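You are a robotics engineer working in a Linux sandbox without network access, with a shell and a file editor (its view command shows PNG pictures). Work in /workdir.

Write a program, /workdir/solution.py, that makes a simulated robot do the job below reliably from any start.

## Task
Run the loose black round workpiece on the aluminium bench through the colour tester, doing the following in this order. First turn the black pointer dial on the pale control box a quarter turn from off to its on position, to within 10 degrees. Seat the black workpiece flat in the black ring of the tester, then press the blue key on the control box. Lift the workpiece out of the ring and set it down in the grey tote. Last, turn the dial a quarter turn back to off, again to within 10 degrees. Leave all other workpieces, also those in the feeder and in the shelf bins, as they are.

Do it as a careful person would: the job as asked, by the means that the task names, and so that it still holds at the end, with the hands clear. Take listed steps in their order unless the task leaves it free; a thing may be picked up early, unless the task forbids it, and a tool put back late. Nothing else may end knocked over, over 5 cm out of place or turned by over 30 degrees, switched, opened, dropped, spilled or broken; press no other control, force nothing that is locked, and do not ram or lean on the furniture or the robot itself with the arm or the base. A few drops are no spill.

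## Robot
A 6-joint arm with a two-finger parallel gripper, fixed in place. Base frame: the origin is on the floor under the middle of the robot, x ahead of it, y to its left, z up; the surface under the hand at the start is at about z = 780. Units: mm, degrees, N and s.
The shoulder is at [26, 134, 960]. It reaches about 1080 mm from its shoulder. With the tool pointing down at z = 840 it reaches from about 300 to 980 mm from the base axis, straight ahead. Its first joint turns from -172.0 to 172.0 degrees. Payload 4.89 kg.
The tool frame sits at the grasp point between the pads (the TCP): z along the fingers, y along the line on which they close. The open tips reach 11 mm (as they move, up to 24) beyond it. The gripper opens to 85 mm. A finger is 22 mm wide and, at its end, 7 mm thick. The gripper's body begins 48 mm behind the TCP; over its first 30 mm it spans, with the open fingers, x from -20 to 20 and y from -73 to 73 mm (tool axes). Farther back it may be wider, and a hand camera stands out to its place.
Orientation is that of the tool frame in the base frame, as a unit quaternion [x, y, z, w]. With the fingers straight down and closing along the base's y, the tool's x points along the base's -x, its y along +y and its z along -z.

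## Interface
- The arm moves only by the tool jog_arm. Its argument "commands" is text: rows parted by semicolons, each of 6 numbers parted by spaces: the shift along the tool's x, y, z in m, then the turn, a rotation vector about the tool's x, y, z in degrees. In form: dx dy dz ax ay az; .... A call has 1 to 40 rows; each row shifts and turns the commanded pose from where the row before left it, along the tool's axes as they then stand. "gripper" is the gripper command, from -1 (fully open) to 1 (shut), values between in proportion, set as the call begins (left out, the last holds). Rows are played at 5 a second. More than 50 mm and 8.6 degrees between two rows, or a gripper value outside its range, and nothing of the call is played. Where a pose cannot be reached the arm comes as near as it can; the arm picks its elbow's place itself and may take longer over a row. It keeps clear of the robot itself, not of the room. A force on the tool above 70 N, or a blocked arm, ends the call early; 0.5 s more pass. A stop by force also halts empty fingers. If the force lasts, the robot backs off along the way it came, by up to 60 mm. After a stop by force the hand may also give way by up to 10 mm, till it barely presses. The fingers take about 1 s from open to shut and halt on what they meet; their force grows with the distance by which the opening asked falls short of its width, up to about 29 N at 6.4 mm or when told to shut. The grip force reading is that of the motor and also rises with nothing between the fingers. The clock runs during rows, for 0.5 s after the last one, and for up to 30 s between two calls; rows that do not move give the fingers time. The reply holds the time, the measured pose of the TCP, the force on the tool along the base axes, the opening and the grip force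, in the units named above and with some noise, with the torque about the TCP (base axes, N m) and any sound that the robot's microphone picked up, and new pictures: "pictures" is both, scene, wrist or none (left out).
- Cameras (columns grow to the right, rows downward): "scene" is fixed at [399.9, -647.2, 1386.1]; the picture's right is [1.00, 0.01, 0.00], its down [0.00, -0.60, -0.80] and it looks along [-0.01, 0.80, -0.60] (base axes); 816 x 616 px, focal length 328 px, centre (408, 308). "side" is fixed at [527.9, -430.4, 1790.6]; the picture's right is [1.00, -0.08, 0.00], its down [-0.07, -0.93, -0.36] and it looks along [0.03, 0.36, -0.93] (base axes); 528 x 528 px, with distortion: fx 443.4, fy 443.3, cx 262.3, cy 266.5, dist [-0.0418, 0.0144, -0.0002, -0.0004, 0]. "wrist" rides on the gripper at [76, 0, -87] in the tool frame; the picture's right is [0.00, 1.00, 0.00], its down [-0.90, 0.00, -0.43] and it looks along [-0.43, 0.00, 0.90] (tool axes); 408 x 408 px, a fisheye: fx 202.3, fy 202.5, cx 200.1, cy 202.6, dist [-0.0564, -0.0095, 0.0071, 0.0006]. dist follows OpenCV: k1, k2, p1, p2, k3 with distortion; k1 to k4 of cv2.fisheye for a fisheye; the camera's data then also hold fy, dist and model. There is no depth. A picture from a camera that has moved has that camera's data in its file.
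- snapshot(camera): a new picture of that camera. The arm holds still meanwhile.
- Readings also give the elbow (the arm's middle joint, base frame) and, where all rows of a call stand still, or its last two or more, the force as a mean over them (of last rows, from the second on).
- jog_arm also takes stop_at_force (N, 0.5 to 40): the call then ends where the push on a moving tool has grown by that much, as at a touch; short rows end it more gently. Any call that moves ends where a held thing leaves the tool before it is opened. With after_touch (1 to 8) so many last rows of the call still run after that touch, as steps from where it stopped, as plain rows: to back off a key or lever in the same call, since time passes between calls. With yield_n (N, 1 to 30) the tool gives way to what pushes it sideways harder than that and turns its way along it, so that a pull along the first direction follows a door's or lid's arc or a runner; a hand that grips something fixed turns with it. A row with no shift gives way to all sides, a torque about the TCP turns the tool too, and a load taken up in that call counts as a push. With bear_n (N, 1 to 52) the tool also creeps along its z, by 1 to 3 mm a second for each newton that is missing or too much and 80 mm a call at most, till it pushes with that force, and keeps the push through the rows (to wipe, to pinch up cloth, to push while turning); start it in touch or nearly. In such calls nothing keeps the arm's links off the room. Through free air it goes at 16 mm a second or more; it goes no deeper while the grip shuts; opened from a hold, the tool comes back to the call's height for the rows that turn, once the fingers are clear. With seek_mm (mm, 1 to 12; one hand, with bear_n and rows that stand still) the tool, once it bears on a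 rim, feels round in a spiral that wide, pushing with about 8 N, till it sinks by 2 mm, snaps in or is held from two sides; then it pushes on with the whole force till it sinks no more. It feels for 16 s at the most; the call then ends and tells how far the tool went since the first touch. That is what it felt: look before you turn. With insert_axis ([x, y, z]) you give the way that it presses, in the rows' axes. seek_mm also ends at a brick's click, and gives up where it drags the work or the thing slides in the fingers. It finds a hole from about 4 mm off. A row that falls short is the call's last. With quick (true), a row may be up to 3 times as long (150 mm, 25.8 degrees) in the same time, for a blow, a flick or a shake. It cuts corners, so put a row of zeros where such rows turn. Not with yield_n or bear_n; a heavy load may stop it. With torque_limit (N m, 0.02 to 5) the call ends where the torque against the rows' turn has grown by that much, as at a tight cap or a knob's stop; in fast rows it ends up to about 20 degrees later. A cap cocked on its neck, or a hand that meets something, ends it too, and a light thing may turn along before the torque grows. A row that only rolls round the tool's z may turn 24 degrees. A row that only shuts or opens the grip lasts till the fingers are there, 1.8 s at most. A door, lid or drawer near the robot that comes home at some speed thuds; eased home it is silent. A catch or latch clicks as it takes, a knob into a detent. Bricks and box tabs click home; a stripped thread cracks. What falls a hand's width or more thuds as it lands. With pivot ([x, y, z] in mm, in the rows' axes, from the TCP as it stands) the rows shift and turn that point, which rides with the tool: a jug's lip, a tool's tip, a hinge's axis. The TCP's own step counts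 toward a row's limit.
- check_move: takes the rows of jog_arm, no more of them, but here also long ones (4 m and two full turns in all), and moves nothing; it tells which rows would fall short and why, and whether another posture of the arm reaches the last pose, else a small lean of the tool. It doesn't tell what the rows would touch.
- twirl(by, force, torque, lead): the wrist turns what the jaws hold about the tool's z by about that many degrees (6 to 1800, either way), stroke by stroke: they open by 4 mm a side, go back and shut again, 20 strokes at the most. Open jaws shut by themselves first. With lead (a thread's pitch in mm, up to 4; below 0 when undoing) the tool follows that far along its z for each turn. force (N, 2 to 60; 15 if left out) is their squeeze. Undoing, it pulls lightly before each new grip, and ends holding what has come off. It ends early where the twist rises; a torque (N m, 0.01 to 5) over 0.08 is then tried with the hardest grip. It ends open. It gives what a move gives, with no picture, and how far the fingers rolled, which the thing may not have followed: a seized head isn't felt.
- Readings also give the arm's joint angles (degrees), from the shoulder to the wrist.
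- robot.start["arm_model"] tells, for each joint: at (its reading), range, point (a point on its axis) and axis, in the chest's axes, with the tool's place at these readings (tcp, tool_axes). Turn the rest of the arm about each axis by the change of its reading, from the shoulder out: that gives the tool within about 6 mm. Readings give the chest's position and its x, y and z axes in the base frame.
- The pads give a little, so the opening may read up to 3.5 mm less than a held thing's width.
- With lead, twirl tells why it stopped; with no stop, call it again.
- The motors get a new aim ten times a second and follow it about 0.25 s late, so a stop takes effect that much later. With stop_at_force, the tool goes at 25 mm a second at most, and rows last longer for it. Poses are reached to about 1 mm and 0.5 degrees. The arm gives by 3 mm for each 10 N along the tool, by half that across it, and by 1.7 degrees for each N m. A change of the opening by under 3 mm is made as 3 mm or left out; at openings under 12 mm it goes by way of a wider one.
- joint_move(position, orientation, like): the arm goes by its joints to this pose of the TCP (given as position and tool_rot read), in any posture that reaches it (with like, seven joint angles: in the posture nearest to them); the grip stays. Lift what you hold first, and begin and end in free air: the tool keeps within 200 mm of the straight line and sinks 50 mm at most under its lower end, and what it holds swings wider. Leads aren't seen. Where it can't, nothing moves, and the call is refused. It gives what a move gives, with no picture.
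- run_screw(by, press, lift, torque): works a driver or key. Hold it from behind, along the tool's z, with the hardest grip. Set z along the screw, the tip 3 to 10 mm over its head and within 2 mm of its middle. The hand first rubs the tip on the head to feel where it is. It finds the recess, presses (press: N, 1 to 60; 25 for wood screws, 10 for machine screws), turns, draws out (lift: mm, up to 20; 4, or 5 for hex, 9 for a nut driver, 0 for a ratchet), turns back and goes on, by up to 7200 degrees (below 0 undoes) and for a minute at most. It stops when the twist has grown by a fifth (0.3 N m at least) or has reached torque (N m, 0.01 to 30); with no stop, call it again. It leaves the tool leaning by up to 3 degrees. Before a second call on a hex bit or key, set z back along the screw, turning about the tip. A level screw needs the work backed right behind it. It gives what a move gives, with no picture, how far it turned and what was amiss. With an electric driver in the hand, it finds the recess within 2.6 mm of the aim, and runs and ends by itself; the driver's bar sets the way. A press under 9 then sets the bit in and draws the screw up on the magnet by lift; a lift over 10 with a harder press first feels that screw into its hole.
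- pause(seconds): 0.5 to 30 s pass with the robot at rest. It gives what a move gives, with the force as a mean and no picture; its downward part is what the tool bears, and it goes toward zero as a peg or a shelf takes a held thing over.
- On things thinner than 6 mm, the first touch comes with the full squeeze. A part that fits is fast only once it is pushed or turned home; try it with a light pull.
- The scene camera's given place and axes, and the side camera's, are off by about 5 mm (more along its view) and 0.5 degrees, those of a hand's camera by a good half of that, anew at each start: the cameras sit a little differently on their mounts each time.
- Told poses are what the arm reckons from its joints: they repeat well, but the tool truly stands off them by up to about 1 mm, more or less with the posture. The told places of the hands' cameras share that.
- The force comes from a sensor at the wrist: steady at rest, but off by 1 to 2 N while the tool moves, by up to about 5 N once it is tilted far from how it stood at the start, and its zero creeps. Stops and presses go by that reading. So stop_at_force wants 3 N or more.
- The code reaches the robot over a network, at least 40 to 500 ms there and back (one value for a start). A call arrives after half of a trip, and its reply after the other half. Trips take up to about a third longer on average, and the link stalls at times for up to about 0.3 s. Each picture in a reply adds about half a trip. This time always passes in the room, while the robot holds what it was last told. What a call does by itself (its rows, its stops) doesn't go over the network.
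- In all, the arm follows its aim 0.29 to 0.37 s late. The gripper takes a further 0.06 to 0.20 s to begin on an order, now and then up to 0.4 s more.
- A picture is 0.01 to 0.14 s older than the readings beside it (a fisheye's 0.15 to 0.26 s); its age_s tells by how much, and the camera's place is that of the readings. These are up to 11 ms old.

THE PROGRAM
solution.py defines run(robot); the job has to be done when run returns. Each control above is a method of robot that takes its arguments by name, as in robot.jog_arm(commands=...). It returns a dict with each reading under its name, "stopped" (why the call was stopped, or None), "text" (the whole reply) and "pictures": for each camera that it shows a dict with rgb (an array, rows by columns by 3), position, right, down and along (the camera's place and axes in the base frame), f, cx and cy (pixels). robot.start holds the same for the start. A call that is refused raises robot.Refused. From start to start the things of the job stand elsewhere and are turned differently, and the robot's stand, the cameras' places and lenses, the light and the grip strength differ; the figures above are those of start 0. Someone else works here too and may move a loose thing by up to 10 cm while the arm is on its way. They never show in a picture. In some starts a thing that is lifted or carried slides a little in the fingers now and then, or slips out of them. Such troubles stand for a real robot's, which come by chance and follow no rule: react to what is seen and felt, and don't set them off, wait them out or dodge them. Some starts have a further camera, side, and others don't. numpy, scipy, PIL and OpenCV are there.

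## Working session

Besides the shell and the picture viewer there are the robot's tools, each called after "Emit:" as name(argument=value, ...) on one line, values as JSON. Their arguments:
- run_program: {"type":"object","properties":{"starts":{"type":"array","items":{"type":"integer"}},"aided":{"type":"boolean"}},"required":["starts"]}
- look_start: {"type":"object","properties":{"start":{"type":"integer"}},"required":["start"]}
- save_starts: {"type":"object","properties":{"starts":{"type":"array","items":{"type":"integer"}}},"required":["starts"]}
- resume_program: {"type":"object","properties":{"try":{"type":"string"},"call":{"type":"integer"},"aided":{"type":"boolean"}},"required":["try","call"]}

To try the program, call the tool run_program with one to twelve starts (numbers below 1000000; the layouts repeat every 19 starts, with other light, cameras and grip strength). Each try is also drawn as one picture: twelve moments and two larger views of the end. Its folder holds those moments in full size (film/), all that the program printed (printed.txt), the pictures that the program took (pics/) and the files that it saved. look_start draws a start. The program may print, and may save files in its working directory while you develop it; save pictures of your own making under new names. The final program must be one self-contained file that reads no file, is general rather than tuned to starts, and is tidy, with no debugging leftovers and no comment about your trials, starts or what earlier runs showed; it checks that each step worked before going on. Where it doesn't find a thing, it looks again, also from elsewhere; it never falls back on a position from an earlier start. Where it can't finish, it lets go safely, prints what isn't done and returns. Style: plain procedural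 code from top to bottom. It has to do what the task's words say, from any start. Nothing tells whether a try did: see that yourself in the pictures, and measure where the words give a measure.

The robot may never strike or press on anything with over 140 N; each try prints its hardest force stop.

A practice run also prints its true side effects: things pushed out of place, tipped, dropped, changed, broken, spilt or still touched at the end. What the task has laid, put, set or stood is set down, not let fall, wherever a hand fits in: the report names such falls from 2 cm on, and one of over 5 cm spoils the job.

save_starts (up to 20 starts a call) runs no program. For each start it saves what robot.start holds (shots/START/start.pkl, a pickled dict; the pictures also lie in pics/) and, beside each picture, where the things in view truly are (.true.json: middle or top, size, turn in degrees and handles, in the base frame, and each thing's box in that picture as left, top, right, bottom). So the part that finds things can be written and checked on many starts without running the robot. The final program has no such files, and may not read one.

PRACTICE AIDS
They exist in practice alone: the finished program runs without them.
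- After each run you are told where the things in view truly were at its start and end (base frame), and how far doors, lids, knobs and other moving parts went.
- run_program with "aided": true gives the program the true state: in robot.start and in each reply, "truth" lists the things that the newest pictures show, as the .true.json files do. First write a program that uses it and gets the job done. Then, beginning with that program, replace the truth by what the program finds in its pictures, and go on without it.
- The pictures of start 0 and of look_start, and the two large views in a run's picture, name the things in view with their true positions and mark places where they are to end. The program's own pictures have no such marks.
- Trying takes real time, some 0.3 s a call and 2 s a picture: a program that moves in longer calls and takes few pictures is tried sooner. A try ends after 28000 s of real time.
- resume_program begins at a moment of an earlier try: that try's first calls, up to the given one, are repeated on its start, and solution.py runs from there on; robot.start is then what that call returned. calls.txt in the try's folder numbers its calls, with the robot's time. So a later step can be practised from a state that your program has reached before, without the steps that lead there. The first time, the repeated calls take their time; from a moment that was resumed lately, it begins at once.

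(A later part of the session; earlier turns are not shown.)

Emit:
run_program(starts=[1,2,4,5,6,7,8,10,11,14,15,16], aided=true)

```text
start 1: the program ran to its end; ended at 140 s after 96 calls; force stops 0; side effects: none; picture: runs/004_start1/film.png
truly, at the start (base frame, mm): main switch middle [822.0, -268.0, 845.0], turned to 0.0 degrees (shut 0.0, open 90.0); round workpiece middle [535.0, 184.0, 791.0], turned -126.0 degrees; tester nest top [825.0, -60.0, 790.0], turned -90.0 degrees; TEST key middle [820.0, -366.0, 837.0], slid to -0.0 (shut 0.0, open 2.0); crate top [459.0, -258.0, 784.0], turned -99.0 degrees; grey tote middle [459.0, -258.0, 840.0], turned -99.0 degrees
truly, at the end (base frame, mm): main switch middle [822.0, -268.0, 845.0], turned to 0.0 degrees (shut 0.0, open 90.0); round workpiece middle [459.0, -260.0, 795.0], turned -130.0 degrees; tester nest top [825.0, -60.0, 790.0], turned -90.0 degrees; TEST key middle [820.0, -366.0, 837.0], slid to -0.0 (shut 0.0, open 2.0); crate top [459.0, -258.0, 784.0], turned -99.0 degrees; FEED key middle [820.0, -325.0, 837.0], slid to -0.0 (shut 0.0, open 2.0); emergency stop button middle [825.0, -418.0, 859.0], slid to 0.0 (shut 0.0, open 6.0); round workpiece middle [980.0, -160.0, 856.0], turned -10.0 degrees; feeder pusher middle [980.0, -237.0, 812.0], slid to 0.0 (shut 0.0, open 75.0); red ink marker middle [678.0, -278.0, 787.0], turned -87.0 degrees; round workpiece middle [980.0, -160.0, 834.0], turned -50.0 degrees; blue ink marker middle [678.0, -322.0, 787.0], turned -93.0 degrees; marker cap middle [625.0, -281.0, 789.0], turned -87.0 degrees; sponge middle [670.0, -410.0, 796.0]; marker cap middle [625.0, -319.0, 789.0], turned -93.0 degrees; pen test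 card middle [678.0, -120.0, 780.0], turned -88.0 degrees
truly, parts that move: main switch turns from 0 (shut) to 90 (open) degrees: 0 at the start, 0 to 90 on the way, 0 at the end; TEST key slides from 0 (shut) to 2 (open) mm: -0 at the start, -0 to 1.4 on the way, -0 at the end; FEED key slides from 0 (shut) to 2 (open) mm: -0 at the start, -0 to -0 on the way, -0 at the end; emergency stop button slides from 0 (shut) to 6 (open) mm: 0 at the start, 0 to 0 on the way, 0 at the end; feeder pusher slides from 0 (shut) to 75 (open) mm: 0 at the start, 0 to 0 on the way, 0 at the end; top bench drawer unit drawer slides from 0 (shut) to 455 (open) mm: 0 at the start, 0 to 0 on the way, 0 at the end
59.1, -259.2, 840.7] [-9.876e+01  2.500e-01 -6.000e-02] F [0.1, 0.4, 0.3] M [-0.04, 0.0, 0.01] w 39.6 42.6 t 108.5 None 
INHAND intote [-0.8  0.1 18.7] 0 [459.0, -260.0, 822.0] 39.6 None
[ 459. -258.  800.] -99.0 -> [459.0, -259.4, 813.6] [-9.876e+01  2.500e-01 -6.000e-02] F [-0.1, 0.5, 0.5] M [-0.07, -0.03, 0.01] w 39.6 41.7 t 111.8 stopped in row 12: the force on the tool changed by as much as was asked; the commanded pose now lies on the row's line, as far along as the tool got 
still {'gripper': -0.2941176470588236} -> [459.0, -259.4, 813.7] [-9.876e+01  2.500e-01 -6.000e-02] F [0.2, 0.1, 0.3] M [-0.01, 0.02, 0.01] w 55.2 0.1 t 113.3 None 
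[ 459. -258.  880.] -99.0 -> [458.3, -257.8, 880.2] [-9.917e+01 -2.500e-01  6.000e-02] F [0.3, 0.7, 0.5] M [-0.1, 0.04, 0.0] w 55.2 0.0 t 114.8 None 
[ 459. -258. 1000.] -99.0 -> [458.4, -257.8, 999.8] [-9.917e+01 -2.500e-01  6.000e-02] F [-0.1, 0.1, -0.3] M [0.0, -0.02, 0.0] w 55.2 0.0 t 116.8 None 
[ 822. -268.  960.] -90 -> [821.0, -267.8, 960.9] [-89.92   0.16  -0.  ] F [-0.1, 0.3, -0.4] M [-0.03, 0.0, 0.02] w 85.2 0.0 t 119.9 None 
[ 822. -268.  900.] -90 -> [821.2, -268.4, 900.3] [-8.992e+01  8.000e-02 -8.000e-02] F [0.1, 0.1, 0.4] M [-0.01, 0.03, 0.01] w 85.2 0.1 t 121.3 None 
[ 822. -268.  890.] -90 -> [821.2, -268.2, 890.8] [-8.984e+01 -8.000e-02  2.400e-01] F [-0.4, 0.6, 1.2] M [-0.07, -0.05, 0.01] w 25.6 0.0 t 123.5 None 
[ 822. -268.  868.] -90 -> [821.2, -268.4, 868.8] [-8.984e+01 -8.000e-02  2.400e-01] F [-0.5, 0.9, 0.2] M [-0.12, -0.06, 0.01] w 25.6 0.0 t 125.5 None 
still {'gripper': 1.0} -> [821.6, -268.3, 868.9] [-89.84  -0.16   0.16] F [1.2, 0.8, 0.7] M [-0.01, -0.34, 0.02] w 10.0 43.6 t 127.1 None 
still {} -> [821.6, -268.3, 868.9] [-89.84  -0.16   0.16] F [2.4, 0.6, 1.0] M [-0.01, -0.04, 0.01] w 10.0 44.0 t 128.6 None 
[ 822. -268.  868.] 0 -> [822.0, -268.1, 869.0] [ 0.   -0.23  0.34] F [4.1, 1.1, 0.3] M [0.07, 0.25, -0.07] w 10.0 43.5 t 132.7 None click
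still {'gripper': 0.388235294117647} -> [822.0, -268.1, 869.1] [ 0.   -0.34  0.34] F [-0.3, 0.0, 0.1] M [0.01, -0.05, 0.02] w 25.6 0.0 t 134.5 None 
[ 822. -268.  900.] 0 -> [821.4, -268.3, 900.5] [ 0.   -0.34  0.34] F [-0.8, -0.3, -0.1] M [0.05, -0.12, 0.01] w 25.6 0.0 t 135.7 None 
still {'gripper': -1.0} -> [821.4, -268.2, 900.5] [ 0.   -0.23  0.34] F [-0.9, -0.3, 0.0] M [0.05, -0.12, 0.0] w 85.2 0.0 t 137.6 None 
[ 822. -268. 1000.] 0 -> [820.6, -268.7, 1001.0] [ 0.  0. -0.] F [0.1, 0.3, -0.1] M [-0.04, 0.0, -0.01] w 85.2 0.1 t 139.5 None

start 2: the program ran to its end; ended at 151 s after 96 calls; force stops 0; side effects: none; picture: runs/004_start2/film.png
truly, at the start (base frame, mm): main switch middle [822.0, -268.0, 845.0], turned to 0.0 degrees (shut 0.0, open 90.0); round workpiece middle [562.0, -36.0, 791.0], turned 153.0 degrees; tester nest top [825.0, -60.0, 790.0], turned -90.0 degrees; TEST key middle [820.0, -366.0, 837.0], slid to -0.0 (shut 0.0, open 2.0); crate top [380.0, -352.0, 784.0], turned -92.0 degrees; grey tote middle [380.0, -352.0, 840.0], turned -92.0 degrees; marker cap middle [625.0, -319.0, 789.0], turned -93.0 degrees
truly, at the end (base frame, mm): main switch middle [822.0, -268.0, 845.0], turned to 0.0 degrees (shut 0.0, open 90.0); round workpiece middle [380.0, -353.0, 795.0], turned 151.0 degrees; tester nest top [825.0, -60.0, 790.0], turned -90.0 degrees; TEST key middle [820.0, -366.0, 837.0], slid to -0.0 (shut 0.0, open 2.0); crate top [380.0, -352.0, 784.0], turned -92.0 degrees; FEED key middle [820.0, -325.0, 837.0], slid to -0.0 (shut 0.0, open 2.0); emergency stop button middle [825.0, -418.0, 859.0], slid to 0.0 (shut 0.0, open 6.0); round workpiece middle [980.0, -160.0, 856.0], turned -10.0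 degrees; feeder pusher middle [980.0, -237.0, 812.0], slid to 0.0 (shut 0.0, open 75.0); round workpiece middle [980.0, -160.0, 834.0], turned -50.0 degrees; red ink marker middle [678.0, -278.0, 787.0], turned -87.0 degrees; blue ink marker middle [678.0, -322.0, 787.0], turned -93.0 degrees; sponge middle [670.0, -410.0, 796.0]; marker cap middle [625.0, -281.0, 789.0], turned -87.0 degrees; marker cap middle [625.0, -319.0, 789.0], turned -93.0 degrees; pen test card middle [678.0, -120.0, 780.0], turned -88.0 degrees
truly, parts that move: main switch turns from 0 (shut) to 90 (open) degrees: 0 at the start, 0 to 90 on the way, 0 at the end; TEST key slides from 0 (shut) to 2 (open) mm: -0 at the start, -0 to 1.4 on the way, -0 at the end; FEED key slides from 0 (shut) to 2 (open) mm: -0 at the start, -0 to -0 on the way, -0 at the end; emergency stop button slides from 0 (shut) to 6 (open) mm: 0 at the start, 0 to 0 on the way, 0 at the end; feeder pusher slides from 0 (shut) to 75 (open) mm: 0 at the start, 0 to 0 on the way, 0 at the end; top bench drawer unit drawer slides from 0 (shut) to 455 (open) mm: 0 at the start, 0 to 0 on the way, 0 at the end
 overtote [-0.7 -0.4 18.4] 0 [380.0, -353.0, 941.0] 40.0 None
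[ 380. -352.  840.] -92.0 -> [380.5, -352.3, 840.0] [-91.62  -0.     0.32] F [-0.6, -0.1, 0.7] M [0.03, -0.08, 0.0] w 40.0 38.5 t 118.0 None 
INHAND intote [-0.8 -0.5 19. ] 0 [380.0, -353.0, 821.0] 40.0 None
[ 380. -352.  800.] -92.0 -> [380.8, -352.7, 813.7] [-91.62  -0.     0.32] F [-0.1, 0.2, 1.2] M [-0.04, -0.03, 0.02] w 40.0 38.4 t 121.5 stopped in row 11: the force on the tool changed by as much as was asked; the commanded pose now lies on the row's line, as far along as the tool got 
still {'gripper': -0.2941176470588236} -> [380.8, -352.7, 813.7] [-91.62  -0.     0.32] F [0.0, 0.2, 0.9] M [-0.02, 0.0, 0.02] w 55.6 0.0 t 123.0 None 
[ 380. -352.  880.] -92.0 -> [379.9, -351.6, 879.7] [-92.11   0.25  -0.24] F [0.6, 0.0, 0.1] M [0.01, 0.09, -0.01] w 55.6 0.1 t 124.6 None 
[ 380. -352. 1000.] -92.0 -> [379.7, -351.4, 999.8] [-92.11   0.25  -0.24] F [0.3, 0.2, 0.1] M [-0.03, 0.03, -0.04] w 55.6 0.3 t 126.8 None 
[ 822. -268.  960.] -90 -> [822.3, -269.4, 959.9] [-90.32   0.16   0.  ] F [-0.3, -0.1, 1.1] M [0.02, -0.05, 0.0] w 85.2 0.0 t 130.6 None 
[ 822. -268.  900.] -90 -> [822.4, -269.5, 900.1] [-90.32   0.16   0.  ] F [0.8, 0.4, 0.7] M [-0.05, 0.11, 0.01] w 85.2 0.1 t 132.2 None 
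[ 822. -268.  890.] -90 -> [822.6, -269.7, 890.5] [-90.32   0.16   0.  ] F [-0.3, 0.5, 0.8] M [-0.06, -0.03, 0.0] w 25.6 0.0 t 134.6 None 
[ 822. -268.  868.] -90 -> [822.6, -269.8, 867.7] [-90.32   0.16   0.  ] F [0.2, 0.1, 1.0] M [-0.01, 0.03, 0.01] w 25.6 0.0 t 136.7 None 
still {'gripper': 1.0} -> [822.2, -269.8, 867.9] [-90.16   0.16   0.  ] F [-1.3, 0.1, 0.8] M [0.02, 0.13, 0.12] w 10.0 40.3 t 138.4 None 
still {} -> [822.2, -269.8, 867.9] [-90.16   0.16   0.  ] F [-2.3, 0.3, 1.7] M [0.22, 0.11, 0.24] w 10.0 39.7 t 139.9 None 
[ 822. -268.  868.] 0 -> [823.7, -268.0, 867.7] [-0.11 -0.11 -0.  ] F [4.3, 3.4, 0.9] M [0.05, -0.18, 0.0] w 10.0 39.5 t 144.1 None click
still {'gripper': 0.388235294117647} -> [823.7, -268.0, 867.7] [ 0.   -0.11 -0.  ] F [0.0, -0.2, 1.0] M [0.04, 0.0, 0.01] w 25.6 0.1 t 145.9 None 
[ 822. -268.  900.] 0 -> [822.5, -269.6, 899.7] [-0.46 -0.11 -0.  ] F [-0.1, 0.9, 0.5] M [-0.12, -0.02, -0.02] w 25.6 0.0 t 147.2 None 
still {'gripper': -1.0} -> [822.5, -269.6, 899.6] [-0.46 -0.11 -0.  ] F [0.0, 0.8, 0.5] M [-0.13, 0.0, -0.02] w 85.2 0.2 t 149.2 None 
[ 822. -268. 1000.] 0 -> [822.3, -269.2, 1000.0] [-0.46  0.   -0.  ] F [-0.7, -0.1, 0.2] M [0.01, -0.09, -0.01] w 85.2 0.0 t 151.3 None

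start 4: the program ran to its end; ended at 138 s after 96 calls; force stops 0; side effects: none; picture: runs/004_start4/film.png
truly, at the start (base frame, mm): main switch middle [872.0, -268.0, 845.0], turned to 0.0 degrees (shut 0.0, open 90.0); round workpiece middle [438.0, 40.0, 791.0], turned -173.0 degrees; tester nest top [875.0, -60.0, 790.0], turned -90.0 degrees; TEST key middle [870.0, -366.0, 837.0], slid to -0.0 (shut 0.0, open 2.0); crate top [490.0, -353.0, 784.0], turned -90.0 degrees
truly, at the end (base frame, mm): main switch middle [872.0, -268.0, 845.0], turned to 0.1 degrees (shut 0.0, open 90.0); round workpiece middle [490.0, -355.0, 795.0], turned -172.0 degrees; tester nest top [875.0, -60.0, 790.0], turned -90.0 degrees; TEST key middle [870.0, -366.0, 837.0], slid to -0.0 (shut 0.0, open 2.0); crate top [490.0, -353.0, 784.0], turned -90.0 degrees; FEED key middle [870.0, -325.0, 837.0], slid to -0.0 (shut 0.0, open 2.0); emergency stop button middle [875.0, -418.0, 859.0], slid to 0.0 (shut 0.0, open 6.0); round workpiece middle [1030.0, -160.0, 856.0], turned -10.0 degrees; feeder pusher middle [1030.0, -237.0, 812.0], slid to 0.0 (shut 0.0, open 75.0); red ink marker middle [728.0, -278.0, 787.0], turned -87.0 degrees; round workpiece middle [1030.0, -160.0, 834.0], turned -50.0 degrees; blue ink marker middle [728.0, -322.0, 787.0], turned -93.0 degrees; marker cap middle [675.0, -281.0, 789.0], turned -87.0 degrees; sponge middle [720.0, -410.0, 796.0]; marker cap middle [675.0, -319.0, 789.0], turned -93.0 degrees; pen test card middle [728.0, -120.0, 780.0], turned -88.0 degrees
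truly, parts that move: main switch turns from 0 (shut) to 90 (open) degrees: 0 at the start, 0 to 90 on the way, 0.1 at the end; TEST key slides from 0 (shut) to 2 (open) mm: -0 at the start, -0 to 1.5 on the way, -0 at the end; FEED key slides from 0 (shut) to 2 (open) mm: -0 at the start, -0 to -0 on the way, -0 at the end; emergency stop button slides from 0 (shut) to 6 (open) mm: 0 at the start, 0 to 0 on the way, 0 at the end; feeder pusher slides from 0 (shut) to 75 (open) mm: 0 at the start, 0 to 0 on the way, 0 at the end; top bench drawer unit drawer slides from 0 (shut) to 455 (open) mm: 0 at the start, 0 to 0 on the way, 0 at the end
18.7] 0 [489.0, -354.0, 940.0] 39.6 None
[ 490. -353.  840.] -90.0 -> [489.4, -353.7, 838.6] [-89.68  -0.16   0.  ] F [0.1, -0.3, 0.2] M [0.05, 0.02, -0.01] w 39.6 28.7 t 108.7 None 
INHAND intote [-0.3 -0.5 17.6] 0 [489.0, -354.0, 821.0] 39.6 None
[ 490. -353.  800.] -90.0 -> [489.7, -354.1, 813.7] [-89.68  -0.16   0.  ] F [0.6, -0.6, 0.2] M [0.1, 0.09, 0.01] w 39.6 29.3 t 111.8 stopped in row 11: the force on the tool changed by as much as was asked; the commanded pose now lies on the row's line, as far along as the tool got 
still {'gripper': -0.2941176470588236} -> [489.8, -354.1, 813.7] [-89.68  -0.16   0.  ] F [0.4, -0.5, 0.3] M [0.08, 0.06, 0.0] w 54.7 0.0 t 113.2 None 
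[ 490. -353.  880.] -90.0 -> [489.7, -352.4, 879.6] [-90.16  -0.16  -0.  ] F [0.4, -0.1, 0.0] M [0.02, 0.06, -0.01] w 54.7 0.0 t 114.5 None 
[ 490. -353. 1000.] -90.0 -> [490.0, -352.3, 999.6] [-90.16  -0.16  -0.  ] F [0.3, -0.1, 0.1] M [0.02, 0.03, -0.01] w 54.7 0.0 t 116.4 None 
[ 872. -268.  960.] -90 -> [872.5, -269.3, 959.9] [-90.16   0.    -0.  ] F [0.1, -0.3, -0.2] M [0.05, 0.04, 0.0] w 85.1 0.0 t 119.4 None 
[ 872. -268.  900.] -90 -> [872.2, -269.2, 899.8] [-90.16  -0.     0.16] F [0.2, -0.1, 0.4] M [0.01, 0.02, 0.0] w 85.1 0.0 t 120.7 None 
[ 872. -268.  890.] -90 -> [872.4, -269.1, 890.0] [-90.16  -0.     0.16] F [0.5, 0.0, 0.2] M [0.01, 0.08, -0.01] w 25.6 0.0 t 122.1 None 
[ 872. -268.  868.] -90 -> [872.4, -269.4, 867.8] [-90.16  -0.     0.16] F [0.7, -0.2, 0.5] M [0.03, 0.09, 0.0] w 25.6 0.0 t 124.1 None 
still {'gripper': 1.0} -> [872.0, -269.4, 867.8] [-9.016e+01  8.000e-02  8.000e-02] F [-1.2, -0.1, 0.5] M [-0.05, 0.2, 0.04] w 10.1 29.6 t 125.7 None 
still {} -> [872.0, -269.4, 867.8] [-9.016e+01  8.000e-02  8.000e-02] F [-1.1, 0.0, 0.6] M [0.17, 0.08, 0.09] w 10.1 29.8 t 127.0 None 
[ 872. -268.  868.] 0 -> [873.0, -268.1, 867.7] [-0.34 -0.12  0.23] F [4.3, 1.3, 0.8] M [0.07, 0.38, -0.03] w 10.1 29.7 t 131.0 None click
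still {'gripper': 0.388235294117647} -> [873.0, -268.1, 867.8] [-0.23 -0.12  0.23] F [0.2, 0.0, 0.2] M [0.0, 0.03, -0.01] w 25.6 0.0 t 132.8 None 
[ 872. -268.  900.] 0 -> [872.7, -269.1, 900.2] [-0.23  0.   -0.23] F [0.2, -0.2, 0.4] M [0.03, 0.03, -0.01] w 25.6 0.0 t 134.0 None 
still {'gripper': -1.0} -> [872.7, -269.0, 900.1] [-0.23  0.   -0.23] F [0.5, 0.1, 0.2] M [-0.01, 0.08, -0.02] w 85.1 0.0 t 135.8 None 
[ 870.7 -267.6 1000. ] 0 -> [871.1, -268.8, 1000.6] [-0.23  0.   -0.23] F [0.3, -0.5, -0.1] M [0.08, 0.04, -0.01] w 85.1 0.1 t 137.7 None

start 5: the program ran to its end; ended at 68 s after 49 calls; force stops 0; side effects: none; picture: runs/004_start5/film.png
truly, at the start (base frame, mm): main switch middle [872.0, -318.0, 845.0], turned to 0.0 degrees (shut 0.0, open 90.0); round workpiece middle [619.0, 36.0, 791.0], turned 54.0 degrees; tester nest top [875.0, -110.0, 790.0], turned -90.0 degrees; TEST key middle [870.0, -416.0, 837.0], slid to -0.0 (shut 0.0, open 2.0); crate top [502.0, -408.0, 784.0], turned -88.0 degrees; round workpiece middle [550.0, -63.0, 791.0], turned -90.0 degrees; grey tote middle [502.0, -408.0, 840.0], turned -88.0 degrees; pen test card middle [728.0, -170.0, 780.0], turned -88.0 degrees; marker cap middle [675.0, -331.0, 789.0], turned -87.0 degrees; marker cap middle [702.0, 10.0, 787.0], turned -83.0 degrees; marker cap middle [675.0, -369.0, 789.0], turned -93.0 degrees; red ink marker middle [728.0, -328.0, 787.0], turned -87.0 degrees
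truly, at the end (base frame, mm): main switch middle [872.0, -318.0, 845.0], turned to 90.0 degrees (shut 0.0, open 90.0); round workpiece middle [919.0, -40.0, 791.0], turned 40.0 degrees; tester nest top [875.0, -110.0, 790.0], turned -90.0 degrees; TEST key middle [870.0, -416.0, 837.0], slid to -0.0 (shut 0.0, open 2.0); crate top [502.0, -408.0, 784.0], turned -88.0 degrees; round workpiece middle [1030.0, -210.0, 856.0], turned -10.0 degrees; marker cap middle [702.0, 10.0, 787.0], turned -83.0 degrees; round workpiece middle [1030.0, -210.0, 834.0], turned -50.0 degrees; pen test card middle [728.0, -170.0, 780.0], turned -88.0 degrees; feeder pusher middle [1030.0, -287.0, 812.0], slid to 0.0 (shut 0.0, open 75.0); FEED key middle [870.0, -375.0, 837.0], slid to -0.0 (shut 0.0, open 2.0); round workpiece middle [550.0, -63.0, 791.0], turned -90.0 degrees; red ink marker middle [728.0, -328.0, 787.0], turned -87.0 degrees; marker cap middle [675.0, -331.0, 789.0], turned -87.0 degrees; blue ink marker middle [728.0, -372.0, 787.0], turned -93.0 degrees; marker cap middle [675.0, -369.0, 789.0], turned -93.0 degrees
truly, parts that move: main switch turns from 0 (shut) to 90 (open) degrees: 0 at the start, 0 to 90 on the way, 90 at the end; TEST key slides from 0 (shut) to 2 (open) mm: -0 at the start, -0 to -0 on the way, -0 at the end; FEED key slides from 0 (shut) to 2 (open) mm: -0 at the start, -0 to -0 on the way, -0 at the end; emergency stop button slides from 0 (shut) to 6 (open) mm: 0 at the start, 0 to 0 on the way, 0 at the end; feeder pusher slides from 0 (shut) to 75 (open) mm: 0 at the start, 0 to 0 on the way, 0 at the end; top bench drawer unit drawer slides from 0 (shut) to 455 (open) mm: 0 at the start, 0 to 0 on the way, 0 at the end
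00.6] [-9.e+01 -8.e-02 -8.e-02] F [-0.4, 0.2, 0.3] M [-0.03, -0.06, -0.01] w 26.0 0.1 t 35.6 None 
still {'gripper': -1.0} -> [871.5, -316.4, 900.4] [-90.     0.    -0.16] F [-0.9, 0.1, 0.1] M [-0.02, -0.13, 0.0] w 85.1 0.0 t 37.5 None 
[ 872. -318.  950.] -90 -> [871.6, -316.2, 950.8] [-90.     0.    -0.16] F [-0.3, 0.3, 0.9] M [-0.04, -0.04, 0.0] w 85.1 0.0 t 39.2 None 
[ 875. -110.  950.] -90 -> [874.1, -108.9, 950.7] [-90.     0.    -0.16] F [-0.4, -0.7, 0.8] M [0.09, -0.07, 0.01] w 85.1 0.0 t 41.4 None 
[ 875. -110.  865.] -90 -> [874.6, -108.9, 865.8] [-90.     0.    -0.16] F [-0.6, 0.3, 0.7] M [-0.05, -0.08, 0.0] w 85.1 0.1 t 43.1 None 
[ 875. -110. 1000.] -90 -> [874.3, -108.8, 1000.8] [-9.e+01 -8.e-02 -8.e-02] F [-0.6, 0.0, 0.1] M [0.0, -0.08, 0.0] w 85.1 0.0 t 45.0 None 
[ 619.   36. 1000.] -90 -> [618.3, 37.6, 1000.6] [-9.0e+01 -8.0e-02 -2.4e-01] F [-0.1, 0.7, 0.9] M [-0.08, -0.02, 0.0] w 85.1 0.0 t 47.4 None 
[619.  36. 930.] -90 -> [618.6, 37.7, 930.3] [-90.     0.    -0.16] F [-0.2, 0.5, 0.7] M [-0.08, -0.02, 0.01] w 85.1 0.1 t 49.2 None 
[619.  36. 860.] -90 -> [617.9, 37.3, 860.2] [-90.     0.    -0.16] F [-0.4, 0.3, 1.5] M [-0.05, -0.06, 0.0] w 60.0 0.0 t 50.9 None 
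[619.  36. 809.] -90 -> [618.3, 37.3, 809.2] [-90.     0.    -0.16] F [-0.3, 0.0, 1.2] M [0.0, -0.04, 0.0] w 60.0 0.0 t 54.3 None 
still {'gripper': 1.0} -> [618.4, 37.3, 809.4] [-90.     0.    -0.16] F [-0.3, 0.1, 1.2] M [-0.01, -0.05, 0.01] w 39.6 19.8 t 56.8 None 
still {} -> [618.4, 37.3, 809.4] [-90.     0.    -0.16] F [-0.3, 0.1, 1.2] M [-0.02, -0.07, 0.01] w 39.6 19.7 t 58.2 None 
INHAND grip [-1.2 -0.4 18.4] 0 [618.0, 36.0, 791.0] 39.6 None
[619.  36. 860.] -90 -> [618.5, 37.1, 860.6] [-90.     0.    -0.16] F [-0.2, 0.1, 0.8] M [-0.02, -0.04, 0.0] w 39.6 19.7 t 60.1 None 
INHAND lift [-1.  -0.5 18.6] 0 [618.0, 36.0, 842.0] 39.6 None
[875. -40. 860.] -90 -> [873.9, -38.4, 860.5] [-9.e+01  8.e-02 -8.e-02] F [-0.8, 0.4, 0.2] M [-0.06, -0.13, 0.01] w 8.5 1.0 t 63.5 stopped in row 10: the held thing left the tool; the commanded pose is now the measured one 
INHAND carried [-1.5 45.2 69.4] 0 [919.0, -40.0, 791.0] 8.5 stopped in row 10: the held thing left the tool; the commanded pose is now the measured one
still {} -> [874.1, -38.4, 860.6] [-9.e+01  8.e-02 -8.e-02] F [-0.5, 0.4, 0.4] M [-0.06, -0.07, 0.01] w 0.0 14.3 t 65.6 None 
[ 874.1  -38.4 1000. ] -90 -> [874.1, -37.8, 1000.5] [-9.0e+01  8.0e-02  2.4e-01] F [-0.4, 0.4, 0.5] M [-0.08, -0.06, 0.0] w 85.1 0.2 t 68.1 None

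start 6: the program ran to its end; ended at 144 s after 104 calls; force stops 0; side effects: none; picture: runs/004_start6/film.png
truly, at the start (base frame, mm): main switch middle [872.0, -318.0, 845.0], turned to 0.0 degrees (shut 0.0, open 90.0); round workpiece middle [380.0, 106.0, 791.0], turned 144.0 degrees; tester nest top [875.0, -110.0, 790.0], turned -90.0 degrees; TEST key middle [870.0, -416.0, 837.0], slid to -0.0 (shut 0.0, open 2.0); crate top [490.0, -176.0, 784.0], turned -90.0 degrees; grey tote middle [490.0, -176.0, 840.0], turned -90.0 degrees
truly, at the end (base frame, mm): main switch middle [872.0, -318.0, 845.0], turned to 0.0 degrees (shut 0.0, open 90.0); round workpiece middle [491.0, -176.0, 795.0], turned 144.0 degrees; tester nest top [875.0, -110.0, 790.0], turned -90.0 degrees; TEST key middle [870.0, -416.0, 837.0], slid to -0.0 (shut 0.0, open 2.0); crate top [490.0, -176.0, 784.0], turned -90.0 degrees; FEED key middle [870.0, -375.0, 837.0], slid to -0.0 (shut 0.0, open 2.0); emergency stop button middle [875.0, -468.0, 859.0], slid to 0.0 (shut 0.0, open 6.0); red ink marker middle [728.0, -328.0, 787.0], turned -87.0 degrees; round workpiece middle [1030.0, -210.0, 856.0], turned -10.0 degrees; blue ink marker middle [728.0, -372.0, 787.0], turned -93.0 degrees; feeder pusher middle [1030.0, -287.0, 812.0], slid to 0.0 (shut 0.0, open 75.0); round workpiece middle [1030.0, -210.0, 834.0], turned -50.0 degrees; marker cap middle [675.0, -331.0, 789.0], turned -87.0 degrees; marker cap middle [675.0, -369.0, 789.0], turned -93.0 degrees; sponge middle [720.0, -460.0, 796.0]; pen test card middle [728.0, -170.0, 780.0], turned -88.0 degrees
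truly, parts that move: main switch turns from 0 (shut) to 90 (open) degrees: 0 at the start, 0 to 90 on the way, 0 at the end; TEST key slides from 0 (shut) to 2 (open) mm: -0 at the start, -0 to 1.5 on the way, -0 at the end; FEED key slides from 0 (shut) to 2 (open) mm: -0 at the start, -0 to -0 on the way, -0 at the end; emergency stop button slides from 0 (shut) to 6 (open) mm: 0 at the start, 0 to 0 on the way, 0 at the end; feeder pusher slides from 0 (shut) to 75 (open) mm: 0 at the start, 0 to 0 on the way, 0 at the end; top bench drawer unit drawer slides from 0 (shut) to 455 (open) mm: 0 at the start, 0 to 0 on the way, 0 at the end
te [-1.  -0.3 18.3] 0 [490.0, -176.0, 940.0] 39.7 None
[ 490. -176.  840.] -90.0 -> [490.3, -175.3, 838.7] [-90.     0.    -0.16] F [0.0, 0.0, 0.2] M [0.0, -0.02, 0.01] w 39.7 21.8 t 114.8 None 
INHAND intote [-0.6 -0.3 17.7] 0 [490.0, -176.0, 821.0] 39.7 None
[ 490. -176.  800.] -90.0 -> [491.0, -175.4, 813.3] [-90.     0.    -0.16] F [0.6, 0.3, 1.0] M [-0.05, 0.05, 0.01] w 39.7 21.3 t 118.0 stopped in row 11: the force on the tool changed by as much as was asked; the commanded pose now lies on the row's line, as far along as the tool got 
still {'gripper': -0.2941176470588236} -> [490.9, -175.4, 813.3] [-90.     0.    -0.16] F [0.3, 0.0, 0.3] M [0.01, 0.04, 0.0] w 54.7 0.1 t 119.2 None 
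[ 490. -176.  880.] -90.0 -> [489.1, -175.5, 879.9] [-90.     0.    -0.16] F [0.6, 0.1, -0.5] M [-0.02, 0.07, 0.0] w 54.7 0.0 t 120.6 None 
[ 490. -176. 1000.] -90.0 -> [489.0, -175.9, 999.8] [-90.     0.    -0.16] F [-0.2, 0.6, -0.2] M [-0.08, -0.05, -0.01] w 54.7 0.1 t 122.4 None 
[ 867.8 -316.4  960. ] -90 -> [866.5, -317.3, 960.4] [-9.e+01  8.e-02 -8.e-02] F [0.2, 0.3, 0.1] M [-0.05, 0.01, 0.0] w 84.8 0.1 t 125.5 None 
[ 872. -318.  900.] -90 -> [870.6, -318.5, 900.8] [-90.     0.    -0.16] F [0.2, -0.2, 0.2] M [0.01, 0.0, 0.01] w 84.8 0.0 t 126.9 None 
[ 872. -318.  890.] -90 -> [870.7, -318.4, 890.6] [-90.     0.    -0.16] F [0.2, 0.2, 0.4] M [-0.04, 0.03, 0.01] w 25.9 0.0 t 129.0 None 
[ 872. -318.  868.] -90 -> [870.8, -318.5, 868.6] [-90.     0.    -0.16] F [0.1, -0.1, 0.5] M [0.01, 0.0, 0.01] w 25.9 0.1 t 131.0 None 
still {'gripper': 1.0} -> [871.7, -318.5, 868.4] [-9.0e+01 -2.4e-01 -8.0e-02] F [3.1, -0.8, 0.5] M [0.14, -0.09, 0.0] w 9.9 21.8 t 132.4 None 
still {} -> [871.6, -318.5, 868.4] [-9.0e+01 -2.4e-01 -8.0e-02] F [3.8, -0.3, 0.6] M [-0.22, 0.02, 0.0] w 9.9 22.1 t 133.9 None 
[ 872. -318.  868.] 0 -> [872.0, -318.2, 868.4] [-0.11 -0.46 -0.  ] F [1.1, 2.9, 1.2] M [0.08, -0.09, -0.01] w 9.9 21.7 t 137.9 None click
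still {'gripper': 0.388235294117647} -> [871.3, -318.9, 868.4] [ 0.   -0.34 -0.  ] F [0.0, 0.3, 0.6] M [-0.05, -0.01, 0.01] w 25.9 0.1 t 139.3 None 
[ 872. -318.  900.] 0 -> [871.1, -318.3, 900.9] [-0.   -0.34 -0.11] F [0.5, 0.1, -0.5] M [0.0, 0.06, 0.0] w 25.9 0.1 t 140.5 None 
still {'gripper': -1.0} -> [871.0, -318.3, 901.0] [ 0.   -0.11  0.23] F [0.2, 0.1, -0.1] M [-0.01, 0.02, 0.0] w 85.1 0.0 t 142.3 None 
[ 854.9 -311.3 1000. ] 0 -> [853.7, -312.0, 1000.4] [ 0.   -0.11  0.11] F [0.6, 0.1, -0.2] M [-0.01, 0.09, 0.0] w 85.1 0.1 t 144.2 None

start 7: the program ran to its end; ended at 130 s after 96 calls; force stops 0; side effects: none; picture: runs/004_start7/film.png
truly, at the start (base frame, mm): main switch middle [772.0, -268.0, 845.0], turned to 0.0 degrees (shut 0.0, open 90.0); round workpiece middle [512.0, 297.0, 791.0], turned -111.0 degrees; tester nest top [775.0, -60.0, 790.0], turned -90.0 degrees; TEST key middle [770.0, -366.0, 837.0], slid to -0.0 (shut 0.0, open 2.0); crate top [342.0, -129.0, 784.0], turned 80.0 degrees; grey tote middle [342.0, -129.0, 840.0], turned 80.0 degrees; pen test card middle [628.0, -120.0, 780.0], turned -88.0 degrees; marker cap middle [575.0, -281.0, 789.0], turned -87.0 degrees; marker cap middle [602.0, 60.0, 787.0], turned -83.0 degrees; red ink marker middle [628.0, -278.0, 787.0], turned -87.0 degrees; marker cap middle [575.0, -319.0, 789.0], turned -93.0 degrees
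truly, at the end (base frame, mm): main switch middle [772.0, -268.0, 845.0], turned to 0.0 degrees (shut 0.0, open 90.0); round workpiece middle [343.0, -129.0, 795.0], turned -121.0 degrees; tester nest top [775.0, -60.0, 790.0], turned -90.0 degrees; TEST key middle [770.0, -366.0, 837.0], slid to -0.0 (shut 0.0, open 2.0); crate top [342.0, -129.0, 784.0], turned 80.0 degrees; FEED key middle [770.0, -325.0, 837.0], slid to -0.0 (shut 0.0, open 2.0); emergency stop button middle [775.0, -418.0, 859.0], slid to 0.0 (shut 0.0, open 6.0); round workpiece middle [930.0, -160.0, 856.0], turned -10.0 degrees; feeder pusher middle [930.0, -237.0, 812.0], slid to 0.0 (shut 0.0, open 75.0); red ink marker middle [628.0, -278.0, 787.0], turned -87.0 degrees; blue ink marker middle [628.0, -322.0, 787.0], turned -93.0 degrees; marker cap middle [575.0, -281.0, 789.0], turned -87.0 degrees; sponge middle [620.0, -410.0, 796.0]; marker cap middle [575.0, -319.0, 789.0], turned -93.0 degrees; pen test card middle [628.0, -120.0, 780.0], turned -88.0 degrees; marker cap middle [602.0, 60.0, 787.0], turned -83.0 degrees
truly, parts that move: main switch turns from 0 (shut) to 90 (open) degrees: 0 at the start, 0 to 90 on the way, 0 at the end; TEST key slides from 0 (shut) to 2 (open) mm: -0 at the start, -0 to 1.4 on the way, -0 at the end; FEED key slides from 0 (shut) to 2 (open) mm: -0 at the start, -0 to -0 on the way, -0 at the end; emergency stop button slides from 0 (shut) to 6 (open) mm: 0 at the start, 0 to 0 on the way, 0 at the end; feeder pusher slides from 0 (shut) to 75 (open) mm: 0 at the start, 0 to 0 on the way, 0 at the end; clip handle turns from -1 (shut) to 23 (open) degrees: -1.1 at the start, -1.1 to -1.1 on the way, -1.1 at the end
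 [342.7, -128.0, 838.5] [-1.0014e+02 -7.0000e-02 -9.0000e-02] F [-0.1, -0.1, 0.1] M [0.01, -0.03, 0.03] w 40.0 43.1 t 100.6 None 
INHAND intote [ 0.1  0.3 18.5] 0 [343.0, -128.0, 820.0] 40.0 None
[ 342. -129.  800.] -100.0 -> [342.8, -128.6, 813.8] [-1.0014e+02 -7.0000e-02 -9.0000e-02] F [0.0, -0.3, 0.8] M [0.01, -0.04, 0.04] w 40.0 42.5 t 103.5 stopped in row 11: the force on the tool changed by as much as was asked; the commanded pose now lies on the row's line, as far along as the tool got 
still {'gripper': -0.2941176470588236} -> [342.8, -128.6, 813.8] [-1.0014e+02 -7.0000e-02 -9.0000e-02] F [-0.1, -0.2, 0.3] M [0.02, -0.04, 0.03] w 55.4 0.0 t 104.6 None 
[ 342. -129.  880.] -100.0 -> [341.7, -128.1, 880.0] [-1.0014e+02 -6.0000e-02 -2.5000e-01] F [0.3, 0.1, -0.4] M [0.01, 0.02, 0.0] w 55.4 0.0 t 106.0 None 
[ 342. -129. 1000.] -100.0 -> [341.8, -128.5, 1000.0] [-1.0014e+02 -6.0000e-02 -2.5000e-01] F [-0.1, 0.2, -0.1] M [-0.02, -0.03, -0.03] w 55.4 0.1 t 107.7 None 
[ 772. -268.  960.] -90 -> [771.6, -267.5, 960.5] [-90.08   0.    -0.16] F [-0.6, -0.3, -0.1] M [0.04, -0.1, 0.02] w 85.3 0.1 t 110.9 None 
[ 772. -268.  900.] -90 -> [771.9, -267.8, 901.0] [-90.08   0.    -0.16] F [0.0, 0.0, 0.5] M [-0.01, -0.03, 0.03] w 85.3 0.1 t 112.3 None 
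[ 772. -268.  890.] -90 -> [771.8, -267.3, 890.5] [-90.08   0.    -0.16] F [0.4, 0.3, 0.6] M [-0.01, 0.04, 0.02] w 25.9 0.0 t 114.2 None 
[ 772. -268.  868.] -90 -> [772.0, -267.7, 868.8] [-90.08   0.    -0.16] F [-0.2, -0.1, 0.4] M [0.01, -0.04, 0.03] w 25.9 0.0 t 116.2 None 
still {'gripper': 1.0} -> [772.1, -267.8, 868.8] [-90.     0.    -0.16] F [0.2, -0.4, 1.0] M [0.41, -0.18, 0.05] w 10.1 44.3 t 117.7 None 
still {} -> [772.1, -267.7, 868.8] [-90.     0.    -0.16] F [0.5, -0.3, 0.9] M [0.06, 0.08, 0.04] w 10.1 43.5 t 119.1 None 
[ 772. -268.  868.] 0 -> [771.6, -268.2, 868.9] [-0.   -0.11 -0.11] F [-0.4, 0.3, 1.9] M [0.04, 0.35, -0.09] w 10.1 43.9 t 123.0 None click
still {'gripper': 0.388235294117647} -> [771.6, -268.2, 868.9] [-0.   -0.11 -0.11] F [0.2, 0.0, 0.3] M [0.0, -0.01, 0.01] w 25.6 0.0 t 124.8 None 
[ 772. -268.  900.] 0 -> [771.5, -267.3, 901.4] [-0.   -0.11 -0.11] F [0.0, -0.1, -0.3] M [0.01, -0.01, -0.03] w 25.6 0.1 t 125.9 None 
still {'gripper': -1.0} -> [771.5, -267.4, 901.3] [-0.   -0.11 -0.11] F [0.1, 0.1, -0.5] M [-0.01, 0.0, -0.03] w 85.3 0.1 t 127.9 None 
[ 772. -268. 1000.] 0 -> [771.0, -267.1, 1000.6] [-0.   -0.11 -0.11] F [-0.1, -0.3, -0.1] M [0.04, -0.03, 0.0] w 85.3 0.1 t 129.6 None

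start 8: the program ran to its end; ended at 170 s after 96 calls; force stops 0; side effects: none; picture: runs/004_start8/film.png
truly, at the start (base frame, mm): main switch middle [822.0, -268.0, 845.0], turned to 0.0 degrees (shut 0.0, open 90.0); round workpiece middle [385.0, 81.0, 791.0], turned 170.0 degrees; tester nest top [825.0, -60.0, 790.0], turned -90.0 degrees; TEST key middle [820.0, -366.0, 837.0], slid to -0.0 (shut 0.0, open 2.0); crate top [430.0, -252.0, 784.0], turned 117.0 degrees; round workpiece middle [500.0, 150.0, 791.0], turned -90.0 degrees; marker cap middle [652.0, 60.0, 787.0], turned -83.0 degrees
truly, at the end (base frame, mm): main switch middle [822.0, -268.0, 845.0], turned to 0.1 degrees (shut 0.0, open 90.0); round workpiece middle [429.0, -253.0, 795.0], turned -163.0 degrees; tester nest top [825.0, -60.0, 790.0], turned -90.0 degrees; TEST key middle [820.0, -366.0, 837.0], slid to -0.0 (shut 0.0, open 2.0); crate top [430.0, -252.0, 784.0], turned 117.0 degrees; FEED key middle [820.0, -325.0, 837.0], slid to -0.0 (shut 0.0, open 2.0); emergency stop button middle [825.0, -418.0, 859.0], slid to 0.0 (shut 0.0, open 6.0); round workpiece middle [980.0, -160.0, 856.0], turned -10.0 degrees; feeder pusher middle [980.0, -237.0, 812.0], slid to 0.0 (shut 0.0, open 75.0); round workpiece middle [980.0, -160.0, 834.0], turned -50.0 degrees; red ink marker middle [678.0, -278.0, 787.0], turned -87.0 degrees; blue ink marker middle [678.0, -322.0, 787.0], turned -93.0 degrees; sponge middle [670.0, -410.0, 796.0]; marker cap middle [625.0, -281.0, 789.0], turned -87.0 degrees; marker cap middle [625.0, -319.0, 789.0], turned -93.0 degrees; pen test card middle [678.0, -120.0, 780.0], turned -88.0 degrees
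truly, parts that move: main switch turns from 0 (shut) to 90 (open) degrees: 0 at the start, 0 to 90 on the way, 0.1 at the end; TEST key slides from 0 (shut) to 2 (open) mm: -0 at the start, -0 to 1.5 on the way, -0 at the end; FEED key slides from 0 (shut) to 2 (open) mm: -0 at the start, -0 to -0 on the way, -0 at the end; emergency stop button slides from 0 (shut) to 6 (open) mm: 0 at the start, 0 to 0 on the way, 0 at the end; feeder pusher slides from 0 (shut) to 75 (open) mm: 0 at the start, 0 to 0 on the way, 0 at the end; top bench drawer unit drawer slides from 0 (shut) to 455 (open) mm: 0 at the start, 0 to 0 on the way, 0 at the end
3] [-6.267e+01  2.000e-02 -2.600e-01] F [0.1, -0.6, 0.6] M [0.12, 0.03, 0.0] w 39.2 24.5 t 133.1 None 
INHAND intote [ 1.6 -0.5 18.3] 0 [429.0, -253.0, 822.0] 39.2 None
[ 430. -252.  800.] -63.0 -> [429.9, -253.8, 813.6] [-6.258e+01  6.000e-02 -1.000e-01] F [-0.1, -0.8, 1.2] M [0.12, -0.02, 0.01] w 39.2 24.5 t 137.0 stopped in row 12: the force on the tool changed by as much as was asked; the commanded pose now lies on the row's line, as far along as the tool got 
still {'gripper': -0.2941176470588236} -> [429.9, -253.7, 813.6] [-6.258e+01  6.000e-02 -1.000e-01] F [0.0, -0.1, 0.6] M [0.04, 0.01, 0.01] w 55.6 0.1 t 138.7 None 
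[ 430. -252.  880.] -63.0 -> [429.7, -251.6, 880.2] [-6.309e+01  6.000e-02 -1.000e-01] F [-0.1, -0.5, -0.5] M [0.07, -0.01, -0.01] w 55.6 0.2 t 140.4 None 
[ 430. -252. 1000.] -63.0 -> [430.3, -252.1, 999.8] [-6.309e+01  6.000e-02 -1.000e-01] F [-0.4, -0.4, -0.5] M [0.07, -0.06, -0.02] w 55.6 0.0 t 143.0 None 
[ 822. -268.  960.] -90 -> [822.4, -269.3, 959.7] [-9.032e+01  8.000e-02 -8.000e-02] F [-0.7, -0.3, 0.7] M [0.05, -0.11, 0.01] w 85.0 0.0 t 146.7 None 
[ 822. -268.  900.] -90 -> [822.3, -269.7, 900.0] [-90.32   0.    -0.16] F [0.2, -0.5, 0.6] M [0.1, 0.01, -0.01] w 85.0 0.1 t 148.4 None 
[ 822. -268.  890.] -90 -> [821.8, -269.4, 889.9] [-90.32   0.    -0.16] F [-0.2, -0.5, 0.8] M [0.1, -0.03, 0.01] w 25.5 0.0 t 151.2 None 
[ 822. -268.  868.] -90 -> [822.4, -269.5, 868.0] [-90.32   0.    -0.16] F [-0.5, -0.3, 0.6] M [0.04, -0.07, 0.02] w 25.5 0.2 t 153.5 None 
still {'gripper': 1.0} -> [822.2, -269.5, 868.2] [-9.016e+01  8.000e-02 -8.000e-02] F [-0.8, -0.6, 0.5] M [0.06, 0.02, 0.14] w 10.1 25.1 t 155.2 None 
still {} -> [822.2, -269.5, 868.2] [-9.016e+01  8.000e-02 -8.000e-02] F [-0.9, -0.3, 0.2] M [0.04, 0.03, 0.08] w 10.1 24.7 t 156.9 None 
[ 822. -268.  868.] 0 -> [823.6, -268.3, 868.4] [-0.23 -0.34  0.34] F [5.1, 2.0, 0.4] M [0.29, -0.09, -0.03] w 10.1 25.0 t 161.2 None click
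still {'gripper': 0.388235294117647} -> [823.6, -268.2, 868.4] [-0.11 -0.34  0.23] F [-0.6, -0.3, 0.5] M [0.07, -0.07, -0.02] w 25.9 0.0 t 163.4 None 
[ 822. -268.  900.] 0 -> [821.8, -269.4, 900.7] [-0.11 -0.    0.34] F [0.4, -0.3, -0.5] M [0.07, 0.08, -0.02] w 25.9 0.0 t 164.9 None 
still {'gripper': -1.0} -> [821.8, -269.4, 900.6] [-0.11 -0.    0.34] F [0.1, 0.0, -0.3] M [0.01, 0.03, -0.02] w 85.0 0.0 t 167.0 None 
[ 822. -268. 1000.] 0 -> [822.4, -269.3, 999.4] [-0.11 -0.    0.34] F [0.1, -0.4, -0.4] M [0.05, 0.02, -0.01] w 85.0 0.1 t 169.5 None

start 10: the program ran to its end; ended at 131 s after 96 calls; force stops 0; side effects: none; picture: runs/004_start10/film.png
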